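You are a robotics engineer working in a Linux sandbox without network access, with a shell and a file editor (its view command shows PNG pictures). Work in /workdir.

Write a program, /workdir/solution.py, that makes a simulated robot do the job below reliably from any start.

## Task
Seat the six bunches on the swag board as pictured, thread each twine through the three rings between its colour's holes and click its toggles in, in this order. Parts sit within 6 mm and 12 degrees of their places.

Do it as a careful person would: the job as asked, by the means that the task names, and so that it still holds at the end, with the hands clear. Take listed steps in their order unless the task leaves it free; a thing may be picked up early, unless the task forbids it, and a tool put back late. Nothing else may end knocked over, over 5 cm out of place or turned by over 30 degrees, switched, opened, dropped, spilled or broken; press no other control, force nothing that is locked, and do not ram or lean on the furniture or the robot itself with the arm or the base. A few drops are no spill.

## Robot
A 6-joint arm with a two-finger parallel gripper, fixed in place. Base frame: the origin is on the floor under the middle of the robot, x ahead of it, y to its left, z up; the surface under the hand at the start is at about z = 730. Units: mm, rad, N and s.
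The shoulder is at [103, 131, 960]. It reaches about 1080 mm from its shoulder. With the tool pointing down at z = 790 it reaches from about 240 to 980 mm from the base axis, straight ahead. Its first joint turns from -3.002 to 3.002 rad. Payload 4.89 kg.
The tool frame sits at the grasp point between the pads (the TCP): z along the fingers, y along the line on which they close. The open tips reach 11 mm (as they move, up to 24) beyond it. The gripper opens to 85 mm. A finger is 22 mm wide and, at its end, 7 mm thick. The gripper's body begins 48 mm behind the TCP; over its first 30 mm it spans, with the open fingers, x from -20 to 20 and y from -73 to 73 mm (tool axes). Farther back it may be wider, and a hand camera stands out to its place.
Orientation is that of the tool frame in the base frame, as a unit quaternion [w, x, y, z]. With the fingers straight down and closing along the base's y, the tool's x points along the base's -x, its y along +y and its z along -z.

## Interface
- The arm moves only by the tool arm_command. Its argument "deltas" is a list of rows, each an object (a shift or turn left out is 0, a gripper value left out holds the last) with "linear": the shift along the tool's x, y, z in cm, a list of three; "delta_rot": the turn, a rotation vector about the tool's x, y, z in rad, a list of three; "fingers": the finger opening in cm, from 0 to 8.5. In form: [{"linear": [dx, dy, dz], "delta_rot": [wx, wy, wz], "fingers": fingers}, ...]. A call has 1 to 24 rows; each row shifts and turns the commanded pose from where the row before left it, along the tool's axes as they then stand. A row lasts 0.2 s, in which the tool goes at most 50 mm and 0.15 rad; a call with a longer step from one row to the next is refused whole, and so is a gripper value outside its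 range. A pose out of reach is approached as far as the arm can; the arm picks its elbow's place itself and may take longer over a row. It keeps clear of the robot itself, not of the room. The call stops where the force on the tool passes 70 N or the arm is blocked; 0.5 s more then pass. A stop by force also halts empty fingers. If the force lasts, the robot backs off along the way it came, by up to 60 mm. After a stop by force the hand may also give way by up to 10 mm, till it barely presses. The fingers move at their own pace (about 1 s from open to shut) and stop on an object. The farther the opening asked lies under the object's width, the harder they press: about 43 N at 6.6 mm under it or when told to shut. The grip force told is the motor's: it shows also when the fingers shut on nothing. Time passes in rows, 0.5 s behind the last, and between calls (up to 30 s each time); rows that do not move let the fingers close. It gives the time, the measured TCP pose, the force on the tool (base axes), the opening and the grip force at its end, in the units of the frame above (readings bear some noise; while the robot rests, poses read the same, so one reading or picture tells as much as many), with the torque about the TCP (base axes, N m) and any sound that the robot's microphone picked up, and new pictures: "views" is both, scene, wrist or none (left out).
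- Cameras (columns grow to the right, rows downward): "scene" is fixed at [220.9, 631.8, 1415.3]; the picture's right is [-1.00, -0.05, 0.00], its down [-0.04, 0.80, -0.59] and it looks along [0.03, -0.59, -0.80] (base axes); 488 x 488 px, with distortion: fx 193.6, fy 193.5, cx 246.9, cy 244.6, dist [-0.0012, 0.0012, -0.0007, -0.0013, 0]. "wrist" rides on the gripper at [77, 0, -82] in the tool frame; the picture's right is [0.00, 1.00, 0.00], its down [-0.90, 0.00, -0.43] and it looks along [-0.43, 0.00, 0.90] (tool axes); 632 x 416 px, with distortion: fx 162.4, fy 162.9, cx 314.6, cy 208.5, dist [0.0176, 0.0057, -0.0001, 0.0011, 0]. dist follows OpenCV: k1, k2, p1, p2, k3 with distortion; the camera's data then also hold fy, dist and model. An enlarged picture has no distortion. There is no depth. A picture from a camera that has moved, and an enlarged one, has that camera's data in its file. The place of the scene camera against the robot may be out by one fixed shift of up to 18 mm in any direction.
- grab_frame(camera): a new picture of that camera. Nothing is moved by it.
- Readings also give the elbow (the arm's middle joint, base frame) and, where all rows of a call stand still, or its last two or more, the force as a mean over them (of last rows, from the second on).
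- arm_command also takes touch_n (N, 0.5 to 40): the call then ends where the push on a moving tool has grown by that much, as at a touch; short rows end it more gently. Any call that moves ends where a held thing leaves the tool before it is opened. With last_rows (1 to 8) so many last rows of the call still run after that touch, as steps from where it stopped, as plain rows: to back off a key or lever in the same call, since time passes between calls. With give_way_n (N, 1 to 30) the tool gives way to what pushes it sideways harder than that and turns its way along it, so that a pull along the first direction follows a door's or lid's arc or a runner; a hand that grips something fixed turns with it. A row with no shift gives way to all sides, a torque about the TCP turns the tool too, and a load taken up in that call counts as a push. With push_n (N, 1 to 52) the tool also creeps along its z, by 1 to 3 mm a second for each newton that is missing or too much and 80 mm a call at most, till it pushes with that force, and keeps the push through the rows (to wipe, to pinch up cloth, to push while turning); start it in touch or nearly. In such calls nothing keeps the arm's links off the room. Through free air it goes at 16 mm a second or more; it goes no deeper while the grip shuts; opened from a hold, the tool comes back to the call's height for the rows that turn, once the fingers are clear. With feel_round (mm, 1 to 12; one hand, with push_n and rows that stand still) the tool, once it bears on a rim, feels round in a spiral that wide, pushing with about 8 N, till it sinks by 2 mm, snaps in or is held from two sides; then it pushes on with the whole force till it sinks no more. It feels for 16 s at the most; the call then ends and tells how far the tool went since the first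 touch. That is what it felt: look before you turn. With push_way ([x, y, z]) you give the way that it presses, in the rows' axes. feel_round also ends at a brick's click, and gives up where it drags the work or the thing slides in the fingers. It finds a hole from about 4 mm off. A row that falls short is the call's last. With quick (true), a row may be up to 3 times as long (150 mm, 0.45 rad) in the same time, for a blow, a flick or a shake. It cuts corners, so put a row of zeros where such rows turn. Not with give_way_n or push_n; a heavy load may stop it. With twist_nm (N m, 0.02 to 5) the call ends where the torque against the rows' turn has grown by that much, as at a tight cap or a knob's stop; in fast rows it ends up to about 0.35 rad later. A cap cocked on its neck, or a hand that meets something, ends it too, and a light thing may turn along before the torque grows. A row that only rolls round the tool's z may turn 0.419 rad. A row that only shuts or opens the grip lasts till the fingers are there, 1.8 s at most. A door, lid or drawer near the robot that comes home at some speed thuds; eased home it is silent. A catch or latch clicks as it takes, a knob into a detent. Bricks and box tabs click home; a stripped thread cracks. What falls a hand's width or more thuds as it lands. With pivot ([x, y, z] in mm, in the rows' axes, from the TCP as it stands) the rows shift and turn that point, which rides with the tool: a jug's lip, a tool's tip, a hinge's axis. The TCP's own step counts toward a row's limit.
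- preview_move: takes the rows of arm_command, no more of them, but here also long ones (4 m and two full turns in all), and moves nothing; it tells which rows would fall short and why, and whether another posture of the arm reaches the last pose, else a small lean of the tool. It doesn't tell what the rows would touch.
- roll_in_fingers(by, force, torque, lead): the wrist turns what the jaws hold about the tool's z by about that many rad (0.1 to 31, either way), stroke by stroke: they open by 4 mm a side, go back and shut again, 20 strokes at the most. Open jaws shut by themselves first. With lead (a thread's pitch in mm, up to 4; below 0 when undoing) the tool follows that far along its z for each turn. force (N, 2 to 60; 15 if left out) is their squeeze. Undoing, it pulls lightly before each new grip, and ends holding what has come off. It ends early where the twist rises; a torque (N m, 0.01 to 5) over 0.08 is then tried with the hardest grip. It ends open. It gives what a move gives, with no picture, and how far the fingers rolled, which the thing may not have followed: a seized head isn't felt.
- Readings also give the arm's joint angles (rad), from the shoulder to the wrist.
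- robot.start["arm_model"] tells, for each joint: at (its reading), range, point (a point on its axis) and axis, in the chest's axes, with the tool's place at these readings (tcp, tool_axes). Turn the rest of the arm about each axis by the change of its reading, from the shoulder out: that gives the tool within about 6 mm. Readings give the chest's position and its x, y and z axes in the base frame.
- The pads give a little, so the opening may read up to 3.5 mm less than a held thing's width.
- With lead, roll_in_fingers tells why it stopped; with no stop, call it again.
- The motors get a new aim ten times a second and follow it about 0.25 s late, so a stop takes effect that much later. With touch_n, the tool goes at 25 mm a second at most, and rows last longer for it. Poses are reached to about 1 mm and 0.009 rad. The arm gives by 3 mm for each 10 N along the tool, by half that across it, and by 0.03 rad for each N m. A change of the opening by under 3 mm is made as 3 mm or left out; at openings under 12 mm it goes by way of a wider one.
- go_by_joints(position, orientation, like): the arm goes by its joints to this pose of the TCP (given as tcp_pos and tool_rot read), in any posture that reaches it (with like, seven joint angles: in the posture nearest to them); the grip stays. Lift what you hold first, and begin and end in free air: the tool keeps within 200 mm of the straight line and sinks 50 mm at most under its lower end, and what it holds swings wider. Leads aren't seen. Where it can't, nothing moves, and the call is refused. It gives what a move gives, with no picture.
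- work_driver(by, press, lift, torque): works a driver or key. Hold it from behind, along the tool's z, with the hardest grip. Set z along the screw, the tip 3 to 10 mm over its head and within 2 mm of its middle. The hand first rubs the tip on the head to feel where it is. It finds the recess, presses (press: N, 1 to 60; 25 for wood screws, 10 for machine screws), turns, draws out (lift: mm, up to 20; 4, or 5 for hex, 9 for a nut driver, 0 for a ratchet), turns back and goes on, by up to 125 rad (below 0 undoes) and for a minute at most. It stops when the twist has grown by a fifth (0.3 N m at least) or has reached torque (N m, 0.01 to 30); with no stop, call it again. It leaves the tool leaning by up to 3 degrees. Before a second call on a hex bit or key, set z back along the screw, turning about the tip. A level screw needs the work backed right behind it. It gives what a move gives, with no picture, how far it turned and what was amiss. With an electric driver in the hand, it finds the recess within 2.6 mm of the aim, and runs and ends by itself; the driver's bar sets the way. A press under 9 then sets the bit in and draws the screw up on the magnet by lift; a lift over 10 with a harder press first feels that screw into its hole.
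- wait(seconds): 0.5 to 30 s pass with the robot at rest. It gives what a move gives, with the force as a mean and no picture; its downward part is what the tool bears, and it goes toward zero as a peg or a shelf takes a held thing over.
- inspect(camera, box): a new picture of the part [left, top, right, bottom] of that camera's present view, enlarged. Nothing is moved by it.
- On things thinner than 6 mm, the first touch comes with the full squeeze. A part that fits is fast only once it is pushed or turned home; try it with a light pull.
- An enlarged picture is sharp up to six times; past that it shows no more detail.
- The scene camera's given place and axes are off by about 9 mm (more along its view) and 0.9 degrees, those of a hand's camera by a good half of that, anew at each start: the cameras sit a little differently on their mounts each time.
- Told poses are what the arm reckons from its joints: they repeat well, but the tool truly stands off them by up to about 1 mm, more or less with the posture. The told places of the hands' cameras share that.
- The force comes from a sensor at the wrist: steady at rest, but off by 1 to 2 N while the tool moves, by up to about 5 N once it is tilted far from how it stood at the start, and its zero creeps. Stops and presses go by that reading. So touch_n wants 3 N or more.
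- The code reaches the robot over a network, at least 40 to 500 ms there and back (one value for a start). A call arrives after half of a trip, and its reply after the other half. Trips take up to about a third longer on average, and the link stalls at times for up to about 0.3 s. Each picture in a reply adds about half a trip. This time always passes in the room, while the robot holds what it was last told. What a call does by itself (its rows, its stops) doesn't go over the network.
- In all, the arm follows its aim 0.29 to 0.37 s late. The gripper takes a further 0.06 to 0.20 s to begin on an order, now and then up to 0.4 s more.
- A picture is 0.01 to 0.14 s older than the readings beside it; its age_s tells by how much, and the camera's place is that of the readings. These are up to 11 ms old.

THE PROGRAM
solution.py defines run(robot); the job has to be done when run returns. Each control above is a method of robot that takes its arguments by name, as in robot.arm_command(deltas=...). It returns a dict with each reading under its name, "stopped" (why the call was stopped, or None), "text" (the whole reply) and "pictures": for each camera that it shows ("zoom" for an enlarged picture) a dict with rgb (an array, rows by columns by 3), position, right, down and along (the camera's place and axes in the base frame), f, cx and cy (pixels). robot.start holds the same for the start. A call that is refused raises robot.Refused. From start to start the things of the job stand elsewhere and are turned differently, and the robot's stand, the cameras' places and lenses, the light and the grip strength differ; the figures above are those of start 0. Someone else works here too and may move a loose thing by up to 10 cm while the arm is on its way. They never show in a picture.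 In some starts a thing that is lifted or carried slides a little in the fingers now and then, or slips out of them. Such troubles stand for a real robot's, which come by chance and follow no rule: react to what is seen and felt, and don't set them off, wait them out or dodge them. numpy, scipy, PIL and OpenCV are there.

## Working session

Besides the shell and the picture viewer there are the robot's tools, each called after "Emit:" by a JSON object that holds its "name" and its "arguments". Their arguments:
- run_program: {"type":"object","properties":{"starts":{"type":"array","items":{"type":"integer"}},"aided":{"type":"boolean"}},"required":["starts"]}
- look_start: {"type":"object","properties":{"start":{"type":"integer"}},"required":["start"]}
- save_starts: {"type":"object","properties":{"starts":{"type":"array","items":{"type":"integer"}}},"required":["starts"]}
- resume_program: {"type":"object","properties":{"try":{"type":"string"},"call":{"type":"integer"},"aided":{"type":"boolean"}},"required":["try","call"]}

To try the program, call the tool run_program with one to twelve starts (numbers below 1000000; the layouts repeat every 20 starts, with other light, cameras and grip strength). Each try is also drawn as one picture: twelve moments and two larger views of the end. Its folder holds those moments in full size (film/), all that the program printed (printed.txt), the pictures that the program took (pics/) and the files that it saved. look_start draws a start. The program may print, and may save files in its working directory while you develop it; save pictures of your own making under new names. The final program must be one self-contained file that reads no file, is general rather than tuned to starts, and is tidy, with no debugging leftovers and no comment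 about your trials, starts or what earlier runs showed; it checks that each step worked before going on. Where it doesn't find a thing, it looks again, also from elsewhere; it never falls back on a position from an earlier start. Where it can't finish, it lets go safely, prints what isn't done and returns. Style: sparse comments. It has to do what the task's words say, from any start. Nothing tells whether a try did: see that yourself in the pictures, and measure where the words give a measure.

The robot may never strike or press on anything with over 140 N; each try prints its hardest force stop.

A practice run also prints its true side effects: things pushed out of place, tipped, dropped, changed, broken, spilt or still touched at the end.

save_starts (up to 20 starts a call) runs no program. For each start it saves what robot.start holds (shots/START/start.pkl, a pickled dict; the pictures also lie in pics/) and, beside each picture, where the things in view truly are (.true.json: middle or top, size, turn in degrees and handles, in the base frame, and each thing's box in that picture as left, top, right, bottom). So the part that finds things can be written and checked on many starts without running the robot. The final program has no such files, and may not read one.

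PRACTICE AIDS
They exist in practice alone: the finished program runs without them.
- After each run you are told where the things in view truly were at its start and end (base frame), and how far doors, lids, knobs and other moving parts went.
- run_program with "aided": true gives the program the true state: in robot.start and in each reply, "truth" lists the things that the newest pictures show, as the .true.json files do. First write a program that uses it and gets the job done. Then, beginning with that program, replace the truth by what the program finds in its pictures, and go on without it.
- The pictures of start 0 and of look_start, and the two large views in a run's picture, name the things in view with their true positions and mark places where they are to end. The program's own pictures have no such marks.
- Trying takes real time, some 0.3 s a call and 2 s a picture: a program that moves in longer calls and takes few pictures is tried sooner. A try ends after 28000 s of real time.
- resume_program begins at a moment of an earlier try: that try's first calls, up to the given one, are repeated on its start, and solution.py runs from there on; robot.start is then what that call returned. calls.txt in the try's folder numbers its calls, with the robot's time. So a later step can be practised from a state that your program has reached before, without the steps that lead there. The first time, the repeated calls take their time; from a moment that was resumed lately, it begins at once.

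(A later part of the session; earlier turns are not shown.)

```bash
cd /workdir; ls; wc -l src/*.py; cat src/f_room.py
```

```text
dev
pics
runs
shots
solution.py
src
src_bak_029
src_bak_036
src_bak_044
start0
  197 src/a_core.py
  110 src/b_board.py
  157 src/c_bunch.py
  165 src/d_toggle.py
  183 src/e_arm.py
  156 src/f_room.py
   48 src/g_locate.py
  692 src/h_job.py
 1708 total
# ---------------------------------------------------------------- room for the hand

# Each finger as boxes: half width, thickness, and from where to where behind its tip.
FINGER_BOXES = vec((11, 6.6, 0, 38), (9.5, 12, 5.8, 21), (9.5, 13.4, 8.5, 21), (13.5, 19, 21, 30),
                   (14, 25, 30, 40), (19.5, 33, 40, 55), (20, 45, 55, 70))
# The gripper's body, the wrist and the camera, as (low, high) corners about the fingertips.
BODY_BOXES = vec(((-20, -68, -102), (20, 68, -70)), ((-42, -45, -300), (42, 45, -102)),
                 ((45, -40, -130), (100, 40, -92)))
# Fingertips that reach less far below a toggle's axis may ride up over its facets or off its pin.
BODY_DEPTH, PIN_DEPTH = 3.7, 4.5
BLOCKS = (*RAILS, (-BOARD_HALF[0], BOARD_HALF[0], -BOARD_HALF[1], BOARD_HALF[1], 0.0))


def hand_boxes(opening):
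    gap = opening / 2
    finger = vec(*[((-half, gap, -far), (half, gap + thick, -near)) for half, thick, near, far in FINGER_BOXES])
    return np.vstack([finger, np.sort(finger * vec(1, -1, 1), axis=1), BODY_BOXES])


def box_distance(points, low, high):
    beyond = np.maximum(low - points, points - high)
    return np.sqrt((np.maximum(beyond, 0) ** 2).sum(-1)) + np.minimum(beyond.max(-1), 0)


def ground_distance(points):
    """How far points are from the table, the board and its rails."""
    blocks = [box_distance(points, vec(u0, v0, -50), vec(u1, v1, top)) for u0, u1, v0, v1, top in BLOCKS]
    return np.min([points[..., 2] + BOARD_THICKNESS, *blocks], axis=0)


def edge_balls():
    edges = []
    for u0, u1, v0, v1, top in BLOCKS:
        edges += [(u, v, top, 0) for u in np.arange(u0, u1, 2.0) for v in (v0, v1)]
        edges += [(u, v, top, 0) for v in np.arange(v0, v1, 2.0) for u in (u0, u1)]
    return vec(*edges)


def balls_of(part, balls):
    return np.c_[part.at(balls[:, :3]), balls[:, 3]]


EDGE_BALLS = edge_balls()
BUNCH_BALLS = vec(*[(*point, RING_TUBE) for point in RING_CIRCLE],
                  *[(x, 7 * np.sin(a), 7 * np.cos(a) - 8.7, 1.6) for x in (-25, -21.7, -18.5)
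                    for a in np.radians(np.arange(-100, 101, 20))],
                  *[(x, 0, -8.7, 5.9) for x in range(-60, -28, 4)],
                  *[(x, y, 0, 18.5) for x, y in ((-78, 0), (-92, -17), (-92, 17), (-108, -17), (-108, 0), (-108, 17))])
TOGGLE_BALLS = vec(*[(x, 0, 0, TOGGLE_RIDGE) for x in range(-10, 20, 4)])
PIN_BALLS = vec(*[(x, 0, 0, PIN_RADIUS) for x in (16, 19, 22)])
TOGGLE_SKIN = np.c_[prism(*[(x, TOGGLE_RIDGE) for x in np.linspace(SHOULDER, FACE, 7)], (FACE, 5.0)), np.zeros(48)]


def clearances(poses, opening, balls):
    """For each pose, the least distance of the hand from the board, its rails and the balls (u, v, z, radius)."""
    tips, axes = np.float32([pose.tip for pose in poses]), np.float32([pose.axes for pose in poses])
    balls = np.vstack([EDGE_BALLS, balls])
    apart = np.linalg.norm(balls[:, :3] - tips.mean(0), axis=1)
    boxes = np.float32(hand_boxes(opening))
    corners = np.vstack([box_corners(*box.T) for box in boxes])
    least = ground_distance(tips[:, None] + corners @ axes.transpose(0, 2, 1)).min(1)
    spread = np.linalg.norm(tips - tips.mean(0), axis=1).max()
    for low, high in boxes:
        near = np.float32(balls[apart - balls[:, 3] < np.linalg.norm(np.maximum(-low, high)) + spread + 5])
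        if len(near):
            local = (near[:, :3] - tips[:, None]) @ axes
            least = np.minimum(least, (box_distance(local, low, high) - near[:, 3]).min(1))
    return least


class Hold:
    """How a part sits between the fingers: its middle in the tool, and the tool's tilt when it is level."""

    def __init__(self, pose, part):
        self.offset = pose.to_tool(part.middle) * vec(1, 0, 1)
        axis = part.axis @ pose.axes
        self.sign = 1 if axis[0] > 0 else -1
        self.lean = np.arctan2(self.sign * axis[2], self.sign * axis[0])

    def pose(self, middle, yaw, pitch=0.0):
        pose = Pose((0, 0, 0), yaw + np.pi * (self.sign < 0), self.lean + self.sign * pitch)
        return pose.at(middle - pose.axes @ self.offset)

    def part(self, pose):
        axis = pose.axes @ (self.sign * vec(np.cos(self.lean), 0, np.sin(self.lean)))
        yaw = pose.angles[0] + np.pi * (self.sign < 0)
        level = rot_z(yaw).T @ axis
        if abs(level[1]) > 0.05:
            return Part((*pose.from_tool(self.offset), 0, np.arcsin(axis[2]), heading(axis)))
        return Part((*pose.from_tool(self.offset), 0, np.arctan2(level[2], level[0]), yaw))


def toggle_grips(toggle, by_pin, balls):
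    """Ways to take a toggle by its pin or its body, best first, each as (merit, clearance, pose, opening)."""
    first, last = (FACE, PIN_END) if by_pin else (SHOULDER, FACE)
    line = toggle.at([(x, 0, 0) for x in np.linspace(first + 0.5, last - 0.5, 20)])
    stations = FACE + FINGER_HALF_WIDTH + vec(1.5, 3, 4.5) if by_pin else vec(-14, -8, 2, 12, 18)
    poses, merits = [], []
    for roll in np.radians(np.arange(-32, 33, 8)):
        for slant in np.radians((-36, -24, -12, 0, 12, 24, 36)):
            axes = spin(roll, toggle.pitch, toggle.yaw) @ np.diag([1.0, -1.0, -1.0]) @ rot_y(slant)
            if axes[2, 2] > -0.78:
                continue
            for station in stations:
                overhang = np.sign(station - (first + last) / 2) * (by_pin or abs(station) > 5)
                edge = station - FINGER_HALF_WIDTH * overhang
                for depth in (0.0, 1.0, 1.8, 2.5, 3.2, 4.0) if by_pin else (1.0, 2.5, 4.0, 6.0):
                    pose = Pose.of(toggle.at((edge, 0, 0)) + axes @ vec(station - edge, 0, depth), axes)
                    local = pose.to_tool(line)
                    inside = np.minimum(-local[:, 2], FINGER_HALF_WIDTH - np.abs(local[:, 0]))
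                    length = np.clip(inside, 0, 3).mean() / 3 * (last - first)
                    if length > 4:
                        poses.append(pose)
                        reach = -local[inside > 0, 2].mean() if by_pin else depth
                        shallow = max((PIN_DEPTH if by_pin else BODY_DEPTH) - reach, 0)
                        merits.append(0.35 * min(length, 7) + 3 * axes[2, 2] ** 2 - 3 - shallow)
    opening, shut = (12.0, 2 * PIN_RADIUS) if by_pin else (20.0, 2 * TOGGLE_FLAT)
    room = clearances(poses, opening, np.vstack([balls, balls_of(toggle, TOGGLE_SKIN)]) if by_pin else balls)
    room = np.minimum(room, clearances(poses, shut, balls) + 1)
    return sorted(((merit + min(gap, 2.5), gap, pose, opening) for merit, gap, pose in zip(merits, room, poses)),
                  key=lambda grip: -grip[0])


def room_gained(toggle, along, shift, balls):
    """About how much farther from the rails and the balls a toggle gets when it is shifted at a point of its length."""
    def room(line):
        rails = [box_distance(line[:, :2], vec(u0, v0), vec(u1, v1)) for u0, u1, v0, v1, _ in RAILS]
        others = (np.linalg.norm(balls[:, :3] - line[:, None], axis=2) - balls[:, 3]).min(1)
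        return min(np.min(rails), 25) + np.minimum(others, 40).mean()

    stations = vec(-14, 4, 23)
    before = toggle.middle + np.outer(stations, toggle.axis)
    swing = np.outer((stations - along) * (along - 3) / 500, shift - shift @ toggle.axis * toggle.axis)
    return 3 * (room(before + (shift + swing) / 3) - room(before))


def toggle_strokes(toggle, balls, urge):
    """Short strokes of the shut fingertips that push a toggle or drag it by its top, as (merit, start, end)."""
    faces = ((0, FINGER_HALF_WIDTH, 4.5), (np.pi / 2, FINGER_THICKNESS, 8.5))
    starts, ends, gains = [], [], []
    for (along, radius), yaw, length in product(((-8, TOGGLE_RIDGE), (9, TOGGLE_RIDGE), (22, PIN_RADIUS)),
                                                np.radians(np.arange(0, 360, 30)), (10, 16)):
        point, way, across = toggle.at((along, 0, 0)), level(yaw), level(yaw + np.pi / 2)
        gain = room_gained(toggle, along, (length - 4) * way, balls)
        for (turned, ahead, wide), aside in product(faces, (0, -1, 1)):
            beside, top = radius + ahead + 2, radius + 1.1
            for behind, rise, sink, effect in ((beside, -0.35 * radius, 0, 1), (beside, 0.4 * radius, 0, 0.8),
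                                               (ahead - 3, top, 4, 0.6), (2 - ahead, top, 4, 0.3)):
                starts.append(Pose(point - behind * way + aside * wide * across + rise * UP, yaw + turned))
                ends.append(starts[-1].shifted(length * way - sink * UP))
                gains.append(effect * (gain + urge) - 0.7 * abs(aside))
    own = balls_of(toggle, np.vstack([TOGGLE_SKIN, PIN_BALLS]))
    gaps = np.minimum(clearances(starts, 0, np.vstack([balls, own])), clearances(ends, 0, balls))
    return list(zip(vec(*gains) + 10 * np.minimum(gaps, 0.8), starts, ends))
```

```bash
cd /workdir; cat src/h_job.py
```

```text
# ---------------------------------------------------------------- the job

CRUISE = 66.0
SEAT_HEIGHT = 17.8
STEEP = np.radians(52)
CHANNEL_MIDDLE = (RAILS[0][2] + RAILS[1][3]) / 2
REST_SHORT = 5.2
GRIP_WIDTHS = {"ring": (3.0, 7.0), "stem": (8.0, 18.5), "body": (11.5, 16.5), "pin": (4.5, 7.5), "twine": (0.4, 5.0)}
# The room asked for the fingers; where a toggle lies tight, they may brush a rail.
CLEAR, BRUSHING = 0.2, -1.0
TOGGLE_SECTIONS = vec((REAR, 4.0), (SHOULDER, TOGGLE_FLAT), (FACE, TOGGLE_FLAT), (PIN_END, PIN_RADIUS))
# For each twine: the hole of the toggle that leads, that of the other, and its bunches in the order of threading.
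TWINES = {"red": (1, 0, ("teal", "white", "red")), "blue": (2, 3, ("black", "purple", "green"))}


def apart(a, b):
    return float(np.linalg.norm((a - b)[:2]))


def seat_of(name):
    return Part((SLOTS[list(LEAVES).index(name)], SEAT_V, SEAT_HEIGHT, 0, 0, TO_RAIL))


def is_seated(name, bunch):
    off = bunch.place - seat_of(name).place
    off[3:] = np.degrees(wrap(off[3:]))
    return bool((np.abs(off - vec(0, 0.8, 0, 0, 0, 0)) < (2.5, 3.0, 2.2, 12, 4.5, 5)).all())


def side_of(hole):
    return np.sign(HOLES[hole][1])


def standing_in(hole, lift=0.0):
    return Part((*(hole_place(hole) + (FACE + lift) * UP), 0, -np.pi / 2, 0))


def crossing(toggle, ring):
    """Where along its length a toggle passes through a ring, or None."""
    normal = ring.axes[:, 1]
    if abs(toggle.axis @ normal) < 0.4:
        return None
    along = (ring.middle - toggle.middle) @ normal / (toggle.axis @ normal)
    inside = np.linalg.norm(toggle.at((along, 0, 0)) - ring.middle) < RING_RADIUS - 2
    return along if inside and REAR - 3 < along < PIN_END + 3 else None


class Job:
    def __init__(self, robot):
        self.arm = Arm(robot)
        self.random = np.random.default_rng(0)
        self.overview = []
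        self.last_tried, self.vain_tries = np.full(3, np.inf), 0
        self.bunches, self.toggles = {}, {}
        self.seated, self.threaded, self.clicked = set(), set(), set()

    @property
    def rings(self):
        return list(self.bunches.values())

    # ------------------------------------------------------------ moving and looking

    def obstacles(self, but=None):
        return np.vstack([np.zeros((0, 4))]
                         + [balls_of(part, BUNCH_BALLS) for name, part in self.bunches.items() if name != but]
                         + [balls_of(part, TOGGLE_BALLS) for hole, part in self.toggles.items() if hole != but])

    def way_to(self, goal, height=CRUISE - 4):
        """Up, upright, across and down."""
        aim = self.arm.aim
        way = [aim]
        for pose in (aim.at_least(44), Pose(aim.at_least(height).tip, aim.angles[0]), goal.at_least(height)):
            if not pose.is_near(way[-1]) and not pose.is_near(goal):
                way.append(pose)
        return way[1:] + [goal]

    def can_reach(self, goal):
        return self.arm.can(*self.way_to(self.arm.in_range(goal)))

    def go(self, goal, fingers=None):
        arm = self.arm
        goal = arm.in_range(goal)
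        if arm.move(*self.way_to(goal), fingers=fingers) or apart(arm.aim.tip, goal.tip) < 8 and arm.move(goal):
            return True
        over_board = Pose(((arm.aim.tip[0] + goal.tip[0]) / 2, 0, CRUISE + 50), TO_RAIL)
        arm.move(*self.way_to(over_board, CRUISE + 30), fingers=fingers)
        return arm.move(*self.way_to(goal, CRUISE + 30))

    def look_at(self, target, yaw, aside, margin, distance=160.0):
        pose = Pose.viewing(target + aside * level(yaw + np.pi / 2), distance, yaw, 0.12)
        self.go(pose.at_least(CRUISE), fingers=26)
        return self.arm.look(target, margin)

    def survey(self, shift=0.0):
        self.overview = []
        for side in (-1, 1):
            self.go(Pose((side * (210 + shift), -100 + shift, 200), TO_RAIL), fingers=26)
            self.overview.append(self.arm.look(box_corners((-side * 30, side * 480), (-250, 180), (0,))))

    def measure_board_again(self):
        """The board lies loose and may have been pushed a little."""
        self.go(Pose((0, 0, 160), TO_RAIL), fingers=30)
        measure_board(self.arm)

    def take(self, part, grip, opening, widths, still_there):
        """Close the fingers on a part; how it is then held, or None."""
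        arm = self.arm
        grip = arm.in_range(grip)
        closing = grip.axes[:, 1]
        back = unit(UP - closing[2] * closing)
        above = grip.shifted(back * max(30, 48 - grip.tip[2]) / back[2])
        if not self.go(above, fingers=opening) or not still_there(arm.look(part.middle, 40)):
            return None
        arm.move(grip, step=5, touch_n=4)
        if np.linalg.norm(arm.pose.tip - grip.tip) < 2.2:
            if widths[0] < arm.set_fingers(0) < widths[1]:
                return Hold(arm.pose, part)
            arm.set_fingers(opening)
        arm.move(above, step=12)
        return None

    def carry(self, *goals, **options):
        """Move with a part in the fingers; False if it was lost or the move was stopped."""
        width = self.arm.opening
        return self.arm.move(*map(self.arm.in_range, goals), **options) and abs(self.arm.opening - width) < 2.5

    def release(self, opening):
        arm = self.arm
        arm.set_fingers(opening)
        back = -arm.aim.axes[:, 2]
        arm.move(arm.aim.shifted(back * np.clip((50 - arm.aim.tip[2]) / back[2], 30, 55)), step=12)

    # ------------------------------------------------------------ the bunches

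    def measure_bunch(self, name, guess):
        target = guess.at((-18, 0, 0))
        yaw = guess.yaw + np.pi * (abs(self.arm.twist(Pose(guess.middle, guess.yaw))) > 2.2)
        views = [self.look_at(target, yaw, aside, 48) for aside in (-70, 70)]
        starts = ((guess, 6.0), (guess, 2.5), (fit_bunch(views, guess, 2.5, level=True), 1.2))
        bunch = max((fit_bunch(views, start, reach) for start, reach in starts), key=lambda part: part.score)
        mistaken = any(np.linalg.norm(bunch.middle - self.bunches[other].middle) < 12 for other in self.seated - {name})
        return bunch if bunch.score > 0.5 and not mistaken else None

    def leaf_spots(self, name):
        spots = [(share * (1 if (np.abs(spot[:2]) < BOARD_HALF).all() else 0.45), spot)
                 for share, spot in find_leaves(self.overview, name)
                 if all(apart(spot, seat_of(other).at(LEAF_OFFSET)) > 40 for other in self.seated - {name})]
        return [spot for _, spot in sorted(spots, key=lambda pair: -pair[0])]

    def bunch_at(self, name, spot):
        """The bunch of that colour whose leaves lie near a spot, or None."""
        views = []
        for yaw in (TO_RAIL, -TO_RAIL):
            views.append(self.look_at(spot, yaw, 35, 125, 200.0))
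            shares = {other: find_leaves(views, other, spot - 70, spot + 70)[:1] for other in LEAVES}
            if not shares[name]:
                return None
            share, leaves = shares[name][0]
            if any(found and found[0][0] > share and apart(found[0][1], leaves) < 25 for found in shares.values()):
                return None
            guess = level_bunch_round(views[-1], leaves)
            if guess.score > 0.3 and (bunch := self.measure_bunch(name, guess)):
                return bunch
        others = [part for other, part in self.bunches.items() if other != name]
        return self.measure_bunch(name, leaning_bunch_round(views, leaves, others))

    def find_bunch(self, name):
        if name in self.bunches:
            bunch = self.bunch_at(name, self.bunches[name].at(LEAF_OFFSET))
            if bunch:
                return bunch
            self.survey()
        for attempt in range(3):
            for spot in self.leaf_spots(name)[:attempt + 1]:
                bunch = self.bunch_at(name, spot)
                if bunch:
                    return bunch
            self.survey(-40.0 * attempt)
        raise Failed(f"the {name} bunch was not found")

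    def place_bunch(self, name, bunch, by_stem):
        """Carry a bunch to its seat by its ring or, to roll it upright, by its stem."""
        arm, seat = self.arm, seat_of(name)
        roll = np.clip(bunch.roll, -0.6, 0.6) * (abs(bunch.roll) > 0.15)
        if by_stem:
            grip = Pose(bunch.at(STEM_OFFSET) - 4 * UP, bunch.yaw)
        else:
            axes = spin(roll, 0 * roll, bunch.yaw) @ np.diag([1.0, -1.0, -1.0])
            top = Part((*bunch.middle, bunch.roll, 0, bunch.yaw)).at((0, 0, RING_RADIUS))
            grip = Pose.of(top + 13.5 * axes[:, 2], axes)
        if grip.from_tool(CAMERA_IN_TOOL)[1] < -BOARD_HALF[1] - 40:
            grip = Pose.of(grip.tip, grip.axes @ rot_z(np.pi))
        grip = grip.shifted(max(1 - clearances([grip], 26, np.zeros((0, 4)))[0], 0) * UP)
        hold = self.take(bunch, grip, 26, GRIP_WIDTHS["stem" if by_stem else "ring"],
                         lambda view: edge_match([view], bunch.middle, 2.0)(bunch.place[None])[0] > 0.2)
        if hold is None:
            return False
        down = hold.pose(seat.middle, seat.yaw)
        if by_stem:
            down = Pose.of(down.tip + vec(0, -16, 6), turn(-roll * seat.axis) @ down.axes)
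        lift = 46 if apart(bunch.middle, seat.middle) > 15 or abs(wrap(bunch.yaw - seat.yaw)) > 0.3 else 20
        if self.carry(arm.aim.at_height(down.tip[2] + lift), step=15) and self.carry(down.shifted(lift * UP), step=30):
            self.carry(down.shifted(18 * UP), step=15)
        if arm.opening > 3:
            self.carry(arm.aim.at_height(down.tip[2] - 2), step=4, touch_n=5)
        self.bunches[name] = hold.part(arm.pose)
        self.release(20)
        return True

    def seat(self, name):
        misses = 0
        for attempt in range(12):
            if attempt == 4:
                self.measure_board_again()
            bunch = self.measure_bunch(name, self.bunches[name]) if name in self.bunches else None
            self.bunches[name] = bunch = bunch or self.find_bunch(name)
            if is_seated(name, bunch):
                self.seated.add(name)
                return
            self.seated.discard(name)
            by_stem = (abs(bunch.roll) > 1.1) != (misses % 3 == 2)
            misses = 0 if self.place_bunch(name, bunch, by_stem) else misses + 1
        raise Failed(f"the {name} bunch would not go into its seat")

    def seat_all(self):
        self.survey()
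        while len(self.seated) < len(LEAVES):
            waiting = [name for name in LEAVES if name not in self.seated]
            spots = {name: spot for name in waiting for spot in self.leaf_spots(name)[:1]}
            room = {name: min([130] + [apart(spot, seat_of(name).at(LEAF_OFFSET))
                                       for other, spot in spots.items() if other != name]) for name in waiting}
            self.seat(max(room, key=room.get))

    # ------------------------------------------------------------ the toggles

    def toggle_spots_in(self, views, hole, z=TOGGLE_FLAT):
        colour, rings = HOLES[hole][0], self.rings
        others = [part.middle for other, part in self.toggles.items() if other != hole and HOLES[other][0] == colour]
        return [spot for view in views for spot in toggle_spots(view, colour, rings, z)
                if (np.abs(spot[:2]) < vec(*BOARD_HALF) + 70).all() and all(apart(spot, other) > 20 for other in others)
                and all(apart(spot, bunch.at(LEAF_OFFSET)) > 45 for bunch in rings)]

    def measure_toggle(self, hole, near, yaw):
        for _ in range(3):
            first = self.look_at(near, yaw, -48, 42)
            spot = min(self.toggle_spots_in([first], hole, near[2]), key=lambda spot: apart(spot, near), default=None)
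            if spot is None:
                return None
            if apart(spot, near) < 20:
                views = [first, self.look_at(spot, yaw, 48, 42)]
                toggle = toggle_at_spot(views, HOLES[hole][0], self.rings, spot)
                if toggle.score > 0.72:
                    return toggle
                spot, yaw = (toggle.middle if toggle.score > 0.4 else spot), yaw + 0.6
            near = spot
        return None

    def toggle_candidates(self, hole):
        near = self.toggles[hole].middle
        yield near
        # A bunch that has left its seat may hide it.
        for name in [name for name, bunch in self.bunches.items() if apart(bunch.middle, near) < 70]:
            self.seat(name)
        yield from sorted(self.toggle_spots_in([self.look_at(near, TO_RAIL, 30, 140, 220.0)], hole),
                          key=lambda spot: apart(spot, near))[:2]
        for shift in (0.0, 60.0):
            self.survey(shift)
            yield from sorted(self.toggle_spots_in(self.overview, hole), key=lambda spot: apart(spot, near))[:3]

    def find_toggle(self, hole):
        yaw = self.toggles[hole].yaw
        for spot in self.toggle_candidates(hole):
            toggle = self.measure_toggle(hole, spot, yaw)
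            if toggle:
                self.toggles[hole] = toggle
                return toggle
        raise Failed(f"a {HOLES[hole][0]} toggle was not found")

    def find_twine(self, colour):
        """Tell its two toggles apart: the one nearer to the rings will lead."""
        lead, tail, _ = TWINES[colour]
        for attempt in range(4):
            spots = self.toggle_spots_in(self.overview, lead)
            spots = [spot for i, spot in enumerate(spots) if all(apart(spot, other) > 20 for other in spots[:i])]
            if len(spots) >= 2:
                for hole, spot in zip((lead, tail), sorted(spots[:2], key=lambda spot: abs(spot[0]))):
                    self.toggles[hole] = Part((*spot, 0, 0, -TO_RAIL))
                return
            self.survey(30.0 * attempt)
        raise Failed(f"the {colour} twine was not found")

    def take_toggle(self, hole, toggle, grip, part="body", opening=21.0):
        def still_there(view):
            return ToggleMatch([view], HOLES[hole][0], self.rings, toggle.middle).quality(toggle.place) > 0.3
        return self.take(toggle, grip, opening, GRIP_WIDTHS[part], still_there)

    def let_toggle_go(self, hole, hold):
        self.toggles[hole] = hold.part(self.arm.pose)
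        self.release(max(self.arm.opening + 4.5, 12))

    def best_grip(self, hole, toggle, parts, least_gap):
        """The best grip on one of those parts of a toggle that the arm can reach, as (pose, part, opening), or None."""
        balls = self.obstacles(hole)
        grips = [(*grip, part) for part in parts for grip in
                 toggle_grips(end_for_end(toggle) if part == "twine" else toggle, part != "body", balls)
                 if grip[1] > least_gap]
        for _, _, pose, opening, part in sorted(grips, key=lambda grip: -grip[0])[:12]:
            if self.can_reach(pose):
                return pose, part, opening
        return None

    def landings(self, hole, u):
        """Where a toggle may be laid near u, each as (spot, heading), the best first."""
        side, rail = side_of(hole), vec(u, HOLE_V - 1.5, RAIL_TOP)
< truncated lines 315-410 >
...+ 0.3 * self.vain_tries, 3)
        strokes = toggle_strokes(toggle, self.obstacles(hole), 5 * spread)
        for _, start, end in sorted(strokes, key=lambda stroke: self.random.normal(-stroke[0], spread))[:10]:
            flip = np.pi * (abs(arm.twist(start)) > np.pi / 2)
            start, end = (Pose((*pose.tip[:2], end.tip[2]), pose.angles[0] + flip) for pose in (start, end))
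            if self.can_reach(start) and self.go(start.shifted(15 * UP).at_least(40), fingers=0):
                arm.move(start, step=3, touch_n=3)
                if arm.pose.tip[2] < start.tip[2] + 4.5:
                    arm.move(end.at_least(arm.pose.tip[2] - 2.5), step=1.5, touch_n=12)
                    arm.move(arm.aim.shifted(0.2 * (start.tip - end.tip) + 3 * UP), step=2)
                arm.move(arm.aim.at_height(56), step=8)
                return

    def take_somehow(self, hole, toggle, choices):
        """Take a toggle by the first choice of parts that there is room for, or else make room; its hold or None."""
        self.vain_tries = self.vain_tries + 1 if apart(toggle.middle, self.last_tried) < 4 else 0
        self.last_tried = toggle.middle
        for gap in ((CLEAR, BRUSHING), (CLEAR, BRUSHING), (BRUSHING,), ())[self.vain_tries % 4]:
            for parts in choices:
                if grip := self.best_grip(hole, toggle, parts, gap):
                    return self.take_toggle(hole, toggle, *grip)
            if gap == CLEAR and self.make_room(hole, toggle):
                return None
        self.nudge(hole, toggle)
        return None

    def fetch(self, hole, toggle, u):
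        """Take a toggle in whatever way there is room for, and lay it where it can be taken properly."""
        hold = self.take_somehow(hole, toggle, [("body", "pin")])
        if hold and self.carry(self.arm.aim.shifted(8 * UP).at_least(44), step=10):
            self.lay(hole, hold, u)
        elif hold:
            self.let_toggle_go(hole, hold)

    def rear_grip(self, hole, toggle):
        """An upright grip that leaves the front of a toggle free to enter a ring; or None."""
        grip = Pose(toggle.at((0.5 - FINGER_HALF_WIDTH, 0, -BODY_DEPTH)), toggle.yaw)
        roomy = lying_flat(toggle) and clearances([grip], 21, self.obstacles(hole))[0] > 0.5
        return grip if roomy and self.can_reach(grip) else None

    def feed(self, hole, toggle, grip, ring):
        """Bring a toggle into a ring, pin first, and leave it resting on its rear."""
        arm, side = self.arm, side_of(hole)
        hold = self.take_toggle(hole, toggle, grip)
        if hold is None:
            return
        # The pin is turned a little away from the rail, to leave room for taking it.
        ahead = heading((-side, -0.09))
        middle = vec(ring.middle[0] + side * REST_SHORT, ring.middle[1] - 0.3, RAIL_TOP + BODY_DEPTH + 1.2)
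        before = hold.pose(middle + vec(31 * side, 0, 0), ahead)
        at_hand = apart(toggle.middle, vec(ring.middle[0] + side * 46, HOLE_V, 0)) < 18
        height = 27 if at_hand and abs(wrap(toggle.yaw - ahead)) < 0.5 else 49
        way = []
        if abs(ring.middle[0]) > SLOTS[-2] + 20 and toggle.middle[1] < 0:
            lane, height = side * (SLOTS[-1] + 75), 27 if abs(toggle.middle[0]) > SLOTS[-1] + 55 else 49
            way = [hold.pose(vec(lane, 0, height + 3), ahead + wrap(toggle.yaw - ahead) / 2),
                   hold.pose(vec(lane - 10 * side, middle[1] - 4, height + 3), ahead)]
        end = hold.pose(middle, ahead)
        entered = False
        if (self.carry(arm.aim.at_height(height), step=10)
                and self.carry(*way, before.at_height(height), before, step=18)):
            self.carry(end, step=4, touch_n=4)
            entered = abs(arm.pose.tip[0] - end.tip[0]) < 3.0
        if not entered and arm.opening > 11:
            if apart(arm.aim.tip, end.tip) < 33:
                self.carry(before, before.at_height(30), step=8)
            self.lay(hole, hold, ring.middle[0] + side * 46)
        else:
            self.let_toggle_go(hole, hold)

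    def draw(self, hole, toggle, ring):
        """Take a toggle that rests in a ring, draw it out on the side where it was taken and lay it on the rail."""
        arm = self.arm
        hold = self.take_somehow(hole, toggle, [("pin",), ("body",)])
        if hold is None:
            return
        out = np.sign(arm.aim.tip[0] - ring.middle[0])
        along = crossing(toggle, ring)
        length = along - REAR if out * toggle.axis[0] > 0 else PIN_END - along
        slope = unit(vec(out, 0, max(toggle.axis[2] * np.sign(out * toggle.axis[0]), 0)))
        start, clear = arm.aim, (length + 3) * slope + 3 * UP
        if (self.carry(start.shifted(4 * slope + 2 * UP), start.shifted(clear), step=5, touch_n=8)
                and self.carry(start.shifted(clear + vec(12 * out, 0, 0)).at_height(max(arm.aim.tip[2], 30)), step=6)):
            self.lay(hole, hold, ring.middle[0] + out * 44)
        else:
            self.let_toggle_go(hole, hold)

    def twine_runs_through(self, name, colour):
        """Whether three views agree on a point within a bunch's ring that has the twine's colour."""
        ring = self.bunches[name]
        grid = level_grid((-13, -13), (13, 13), 0.5, 0).reshape(-1, 3)
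        opening = ring.at(grid[np.linalg.norm(grid, axis=1) < RING_RADIUS - RING_TUBE][:, [0, 2, 1]])
        for aside in (85, -85):
            views = [self.look_at(ring.middle, TO_RAIL + turned, sign * aside, 28)
                     for turned, sign in ((-0.6, 1), (0.6, 1), (0, -1))]
            agreed = sum(view.sample(toggle_evidence(view, colour, [ring]), view.project(opening)) for view in views)
            if (agreed > 1.8).sum() > 3:
                return True
        return False

    def rings_passed(self, colour, toggle, passed):
        """How many of its rings a twine now runs through, given how many it did before the last move."""
        lead, _, names = TWINES[colour]
        rings = [self.bunches[name] for name in names]
        inside = [crossing(toggle, ring) is not None for ring in rings]
        beyond = [side_of(lead) * (toggle.middle[0] - ring.middle[0]) < 0 for ring in rings]
        last = passed - 1
        if passed and (inside[last] or not beyond[last] and not self.twine_runs_through(names[last], colour)):
            return last
        return passed + (beyond[passed] and not inside[passed] and self.twine_runs_through(names[passed], colour))

    def thread(self, colour):
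        lead, _, names = TWINES[colour]
        self.find_twine(colour)
        passed = 0
        for _ in range(80):
            toggle = self.find_toggle(lead)
            passed = self.rings_passed(colour, toggle, passed)
            if passed == len(names):
                self.threaded.add(colour)
                return
            ring = self.bunches[names[passed]]
            if crossing(toggle, ring) is not None:
                self.draw(lead, toggle, ring)
            elif (grip := self.rear_grip(lead, toggle)) is None:
                self.fetch(lead, toggle, ring.middle[0] + side_of(lead) * 46)
            else:
                self.seat(names[passed])
                self.feed(lead, toggle, grip, self.bunches[names[passed]])
        raise Failed(f"the {colour} twine would not go through the ring of the {names[passed]} bunch")

    # ------------------------------------------------------------ the holes

    def lift_in_hole(self, hole):
        """How far a toggle that stands in its hole is from home, or None if none stands there."""
        home = standing_in(hole)
        views = [self.look_at(home.middle, TO_RAIL, aside, 34, 140.0) for aside in (-115, 115)]
        match = ToggleMatch(views, HOLES[hole][0], self.rings, home.middle)
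        starts = [home.place + vec(0, 0, lift, roll, 0, 0) for lift in (0, 2, 4, 7) for roll in (0, 0.35, 0.7)]
        place, _ = search(match, vec(*starts), vec(0.8, 0.8, 1.5, 0.15, 0, 0), 8, 80)
        upright = match.quality(place) > 0.6 and apart(place[:3], home.middle) < 4
        return place[2] - home.middle[2] if upright else None

    def steep_grip(self, hole, toggle):
        """A grip from behind, so that a quarter turn of the wrist stands the toggle on its pin; or None."""
        if not lying_flat(toggle):
            return None
        grip = self.arm.in_range(Pose((0, 0, 0), toggle.yaw, STEEP))
        grip = self.arm.in_range(grip.at(toggle.at((-3, 0, -5)) + FINGER_HALF_WIDTH * grip.axes[:, 0]))
        return grip if clearances([grip], 21, self.obstacles(hole))[0] > 0.8 and self.can_reach(grip) else None

    def way_to_hole(self, hole, hold):
        """Poses that bring a held toggle upright over its hole, with the hand leaning where there is room; or None."""
        arm, side = self.arm, side_of(hole)
        over = standing_in(hole, PIN_END - FACE + 4).middle
        outer = abs(over[0]) > SLOTS[-1]
        toggle = hold.part(arm.pose)
        near = vec(side * (SLOTS[-1] + 78), 100, 64) if outer else vec(*over[:2], 64)
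        # Rising toward the hole keeps the twine slack.
        way = [hold.pose(0.8 * vec(*toggle.middle[:2], 64) + 0.2 * near, toggle.yaw, -hold.lean)]
        for turned in np.radians((0, 25, -25, 50, -50, 75, -75, 100, -100, 130, -130, 160, -160)):
            yaw = TO_RAIL + side * (-turned if outer else np.radians(115) + turned)
            ends = [hold.pose(near, yaw, -hold.lean), *(hold.pose(over + z * UP, yaw, -np.pi / 2) for z in (18, 0))]
            down = ends[-1].shifted(-14 * UP)
            if (abs(arm.twist(down)) < TWIST_LIMIT and clearances([down], 22, self.obstacles(hole))[0] > 2
                    and arm.can(*way, *ends, down, down.shifted(-45 * down.axes[:, 2]))):
                return way + ends
        return None

    def insert(self, hole, hold):
        """Put a held toggle's pin into its hole and push; False if the pin is still out and the toggle in hand."""
        arm = self.arm
        way = self.way_to_hole(hole, hold)
        if way is None or not self.carry(*way, step=22):
            return arm.opening < 11
        bottom = arm.aim.shifted(-30 * UP)

        def depth():
            return RAIL_TOP - hold.part(arm.pose).at((PIN_END, 0, 0))[2]

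        self.carry(bottom, step=1.5, touch_n=8)
        if depth() < 2 and arm.opening > 11:
            arm.feel_round(-UP)
        if depth() < 2 and arm.opening > 11:
            self.carry(way[-2], way[-3], step=12)
            return False
        self.carry(arm.aim.shifted(-22 * UP), step=1.5, touch_n=22)
        return True

    def press_home(self, hole, by_taper):
        """Push a toggle that stands in its hole home, by its body or its taper, with the twine between the fingers."""
        arm, top = self.arm, self.toggles[hole].at((REAR, 0, 0))
        views = [self.look_at(top, TO_RAIL, aside, 34, 130.0) for aside in (-100, 100)]
        yaws = np.radians(np.arange(0, 360, 15))
        spokes = top + vec(*[[radius * level(yaw) + rise * UP for radius in (7, 10, 13) for rise in (-2, 2, 6, 10)]
                             for yaw in yaws])
        twine = np.min([view.sample(toggle_evidence(view, HOLES[hole][0], []), view.project(spokes))
                        for view in views], 0)
        yaw = yaws[twine.sum(1).argmax()]
        depth, opening = (4.8, 10.5) if by_taper else (18.0, 0.0)
        grip = min((Pose(top - depth * UP, yaw + flip) for flip in (0, np.pi)), key=lambda pose: abs(arm.twist(pose)))
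        self.go(grip.at(top + 20 * UP), fingers=21)
        arm.move(grip, step=3, touch_n=5)
        arm.set_fingers(opening)
        arm.move(grip.shifted(-18 * UP), step=1.5, touch_n=26)
        self.release(21)

    def plug(self, hole):
        arm = self.arm
        landing = side_of(hole) * (SLOTS[-1] + 46 if abs(HOLES[hole][1]) > SLOTS[-1] else SLOTS[3] - 44)
        allowed_lift = 2.2 if hole in self.clicked else -np.inf
        self.clicked.discard(hole)
        for attempt in range(30):
            if attempt == 8:
                self.measure_board_again()
            snaps = arm.snaps
            lift = self.lift_in_hole(hole) if apart(self.toggles[hole].middle, hole_place(hole)) < 8 else None
            if lift is not None:
                self.toggles[hole] = standing_in(hole, lift)
                if lift < allowed_lift:
                    self.clicked.add(hole)
                    return
                self.press_home(hole, attempt % 2 == 0)
                allowed_lift = 2.2 if arm.snaps > snaps else 1.3
                continue
            toggle = self.find_toggle(hole)
            grip = self.steep_grip(hole, toggle)
            if grip is None:
                self.fetch(hole, toggle, landing)
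            elif hold := self.take_toggle(hole, toggle, grip):
                if not self.carry(arm.aim.shifted(22 * UP), step=10) or self.insert(hole, hold):
                    self.toggles[hole] = hold.part(arm.pose)
                    self.release(22)
                else:
                    self.lay(hole, hold, landing)
            allowed_lift = 2.2 if arm.snaps > snaps else -np.inf
        raise Failed(f"a {HOLES[hole][0]} toggle would not click in")

    # ------------------------------------------------------------ the whole job

    def work(self):
        locate_board(self.arm)
        self.seat_all()
        self.survey()
        for colour in TWINES:
            self.thread(colour)
        for name in LEAVES:
            self.seat(name)
        for lead, tail, _ in TWINES.values():
            self.plug(tail)
            self.plug(lead)
        for name in LEAVES:
            self.seat(name)
        for hole in range(len(HOLES)):
            self.plug(hole)
        for colour, (_, _, names) in TWINES.items():
            if not all(self.twine_runs_through(name, colour) for name in names):
                self.threaded.discard(colour)

    def withdraw(self):
        """Set down whatever is still held and lift the hand clear."""
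        arm = self.arm
        if arm.reply["grasp_force"] > 5:
            arm.move(arm.aim.at_height(0), step=4, touch_n=4)
            self.release(22)
        self.go(Pose(arm.aim.at_least(180).tip, arm.aim.angles[0]))

    def left_to_do(self):
        return ([f"seat the {name} bunch" for name in LEAVES if name not in self.seated]
                + [f"thread the {colour} twine" for colour in TWINES if colour not in self.threaded]
                + [f"click in the {'outer' if abs(u) > SLOTS[-1] else 'inner'} {colour} toggle"
                   for hole, (colour, u) in enumerate(HOLES) if hole not in self.clicked])


def run(robot):
    job = Job(robot)
    for step in (job.work, job.withdraw):
        try:
            step()
        except (Failed, robot.Refused) as trouble:
            print(f"Stopped: {trouble}")
    left = job.left_to_do()
    print("Not done: " + "; ".join(left) if left else "Done: six bunches seated, two twines threaded, four toggles in.")
```

```bash
cd /workdir; sed -n 310,415p src/h_job.py
```

```text
        return None

    def landings(self, hole, u):
        """Where a toggle may be laid near u, each as (spot, heading), the best first."""
        side, rail = side_of(hole), vec(u, HOLE_V - 1.5, RAIL_TOP)
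        if abs(u) > SLOTS[-1]:
            return [(vec(side * (SLOTS[-1] + 80), v, 0), TO_RAIL + side * turned)
                    for v, turned in ((60, 0.9), (10, 0.4), (60, 1.5))]
        if abs(u) > SLOTS[3]:
            return [(rail, TO_RAIL + side * turned) for turned in (np.pi / 2, 1.9)]
        places = [(rail, TO_RAIL + side * 0.6), (rail, TO_RAIL + side * np.pi / 2),
                  (vec(side * 12, 50, 0), TO_RAIL + side * 0.3), (vec(0, 50, 0), TO_RAIL - side * 1.0)]
        laid = [Part((*(spot + TOGGLE_FLAT * UP), 0, 0, yaw)) for spot, yaw in places]
        return [places[i] for i in np.argsort([self.steep_grip(hole, part) is None for part in laid], kind="stable")]

    def way_down(self, hole, hold, spot, yaw):
        """Poses that bring a held toggle down on the level surface at a spot, with the least drop."""
        pitches = np.radians(np.arange(-32, 33, 4))
        lifts = 0.4 + (np.c_[-np.sin(pitches), np.cos(pitches)] @ TOGGLE_SECTIONS.T).max(1)
        poses = [hold.pose(spot + lift * UP, yaw, pitch) for lift, pitch in zip(lifts, pitches)]
        extra = np.maximum(1.2 - clearances(poses, self.arm.opening + 5, self.obstacles(hole)), 0)
        best = np.argmin(lifts + extra)
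        down = self.arm.in_range(poses[best].shifted(extra[best] * UP))
        height = max(down.tip[2] + 9, self.arm.aim.tip[2], 52 * (apart(down.tip, self.arm.aim.tip) > 60))
        return [self.arm.aim.at_height(height), down.at_height(height), down.shifted(9 * UP), down]

    def lay(self, hole, hold, u):
        arm = self.arm
        ways = [self.way_down(hole, hold, *landing) for landing in self.landings(hole, u)]
        *way, down = next((way for way in ways if arm.can(*way)), ways[-1])
        self.carry(*way, step=12)
        if arm.opening > 2:
            self.carry(down if apart(arm.aim.tip, down.tip) < 4 else arm.aim.at_height(down.tip[2]), step=4, touch_n=4)
        self.let_toggle_go(hole, hold)

    def tow(self, hole, toggle, length):
        """Draw a toggle backward by its twine; False if there is no room to take that."""
        grip = self.best_grip(hole, toggle, ["twine"], -0.5)
        hold = grip and self.take_toggle(hole, toggle, *grip)
        if hold:
            back = vec(-np.sign(toggle.axis[0]) * length, 0, 0.7)
            back[1] = np.clip(CHANNEL_MIDDLE - toggle.at((REAR, 0, 0))[1], -0.2 * length, 0.2 * length)
            self.carry(self.arm.aim.shifted(back), step=3, touch_n=6)
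            self.let_toggle_go(hole, hold)
        return grip is not None

    def roll_over(self, hole, toggle, point):
        """Roll a toggle away from the nearer rail by one facet, with the slanted fingertips on its upper edge."""
        arm, balls = self.arm, self.obstacles(hole)
        out = np.sign(point[1] - CHANNEL_MIDDLE)
        wall, top = (RAILS[0][2], RAILS[0][4]) if out > 0 else (RAILS[1][3], RAILS[1][4])
        edge = point + vec(0, out * TOGGLE_RIDGE / 2 / max(abs(toggle.axis[0]), 0.5), TOGGLE_FLAT)
        for tilt in np.radians((-28, 55, 45)):
            slope = -tilt % (np.pi / 2)
            across = vec(0, out * np.cos(slope), -np.sin(slope))
            corner = edge + across * min(6.0, (vec(edge[0], wall, top) - edge) @ across - 0.9)
            pose = Pose(corner, TO_RAIL, out * tilt)
            poses = [pose.shifted(vec(aside, 0, 0) + FINGER_HALF_WIDTH * np.sign(out * tilt) * pose.axes[:, 0])
                     for aside in (0, -4, 4, -8, 8)]
            pose = next((pose for pose, gap in zip(poses, clearances(poses, 0, balls)) if gap > 0.4), None)
            if pose and self.can_reach(pose):
                self.go(pose.shifted(9 * UP), fingers=0)
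                arm.move(pose.shifted(-3 * UP), step=2, touch_n=3)
                arm.move(arm.aim.shifted(vec(0, -12.5 * out, -0.8)), step=1.5, touch_n=15)
                arm.move(arm.aim.at_height(56), step=8)
                return True
        return False

    def line_up(self, hole, toggle):
        """Close the fingers on a toggle's upper facets, to bring it to the middle between the rails."""
        arm = self.arm
        pose = min((Pose((toggle.at((2.5, 0, 0))[0], CHANNEL_MIDDLE, 10.7), yaw) for yaw in (0, np.pi)),
                   key=lambda pose: abs(arm.twist(pose)))
        if clearances([pose], 26, self.obstacles(hole))[0] < 0.3:
            return False
        self.go(pose.at_height(22), fingers=26)
        arm.move(pose, step=3, touch_n=4)
        arm.set_fingers(9.5)
        self.release(18)
        return True

    def make_room(self, hole, toggle):
        """Shift a toggle that the fingers cannot take where it lies; False if there is no way to."""
        if RAILS[1][3] < toggle.middle[1] < RAILS[0][2]:
            for ring in self.bunches.values():
                ahead = (ring.middle[0] - toggle.middle[0]) * np.sign(toggle.axis[0])
                wanted = 8 if ahead < 5 else 44
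                if -12 < ahead < wanted - 2 and self.tow(hole, toggle, wanted - ahead):
                    return True
            ends = toggle.at([(x, 0, 0) for x in (-7, 12)])
            off = np.abs(ends[:, 1] - CHANNEL_MIDDLE) * (abs(toggle.axis[1]) < 0.57)
            point = 0.2 * ends[off.argmin()] + 0.8 * ends[off.argmax()] if abs(toggle.axis[1]) > 0.15 else ends.mean(0)
            if off.max() > 6.5 and self.roll_over(hole, toggle, point):
                return True
            if off.max() > 1.5 and self.line_up(hole, toggle):
                return True
        return self.tow(hole, toggle, 20)

    def nudge(self, hole, toggle):
        """Push or drag a toggle a little toward open space; after tries in vain, in ever more varied ways."""
        arm, spread = self.arm, min(0.7 + 0.3 * self.vain_tries, 3)
        strokes = toggle_strokes(toggle, self.obstacles(hole), 5 * spread)
        for _, start, end in sorted(strokes, key=lambda stroke: self.random.normal(-stroke[0], spread))[:10]:
            flip = np.pi * (abs(arm.twist(start)) > np.pi / 2)
            start, end = (Pose((*pose.tip[:2], end.tip[2]), pose.angles[0] + flip) for pose in (start, end))
            if self.can_reach(start) and self.go(start.shifted(15 * UP).at_least(40), fingers=0):
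```

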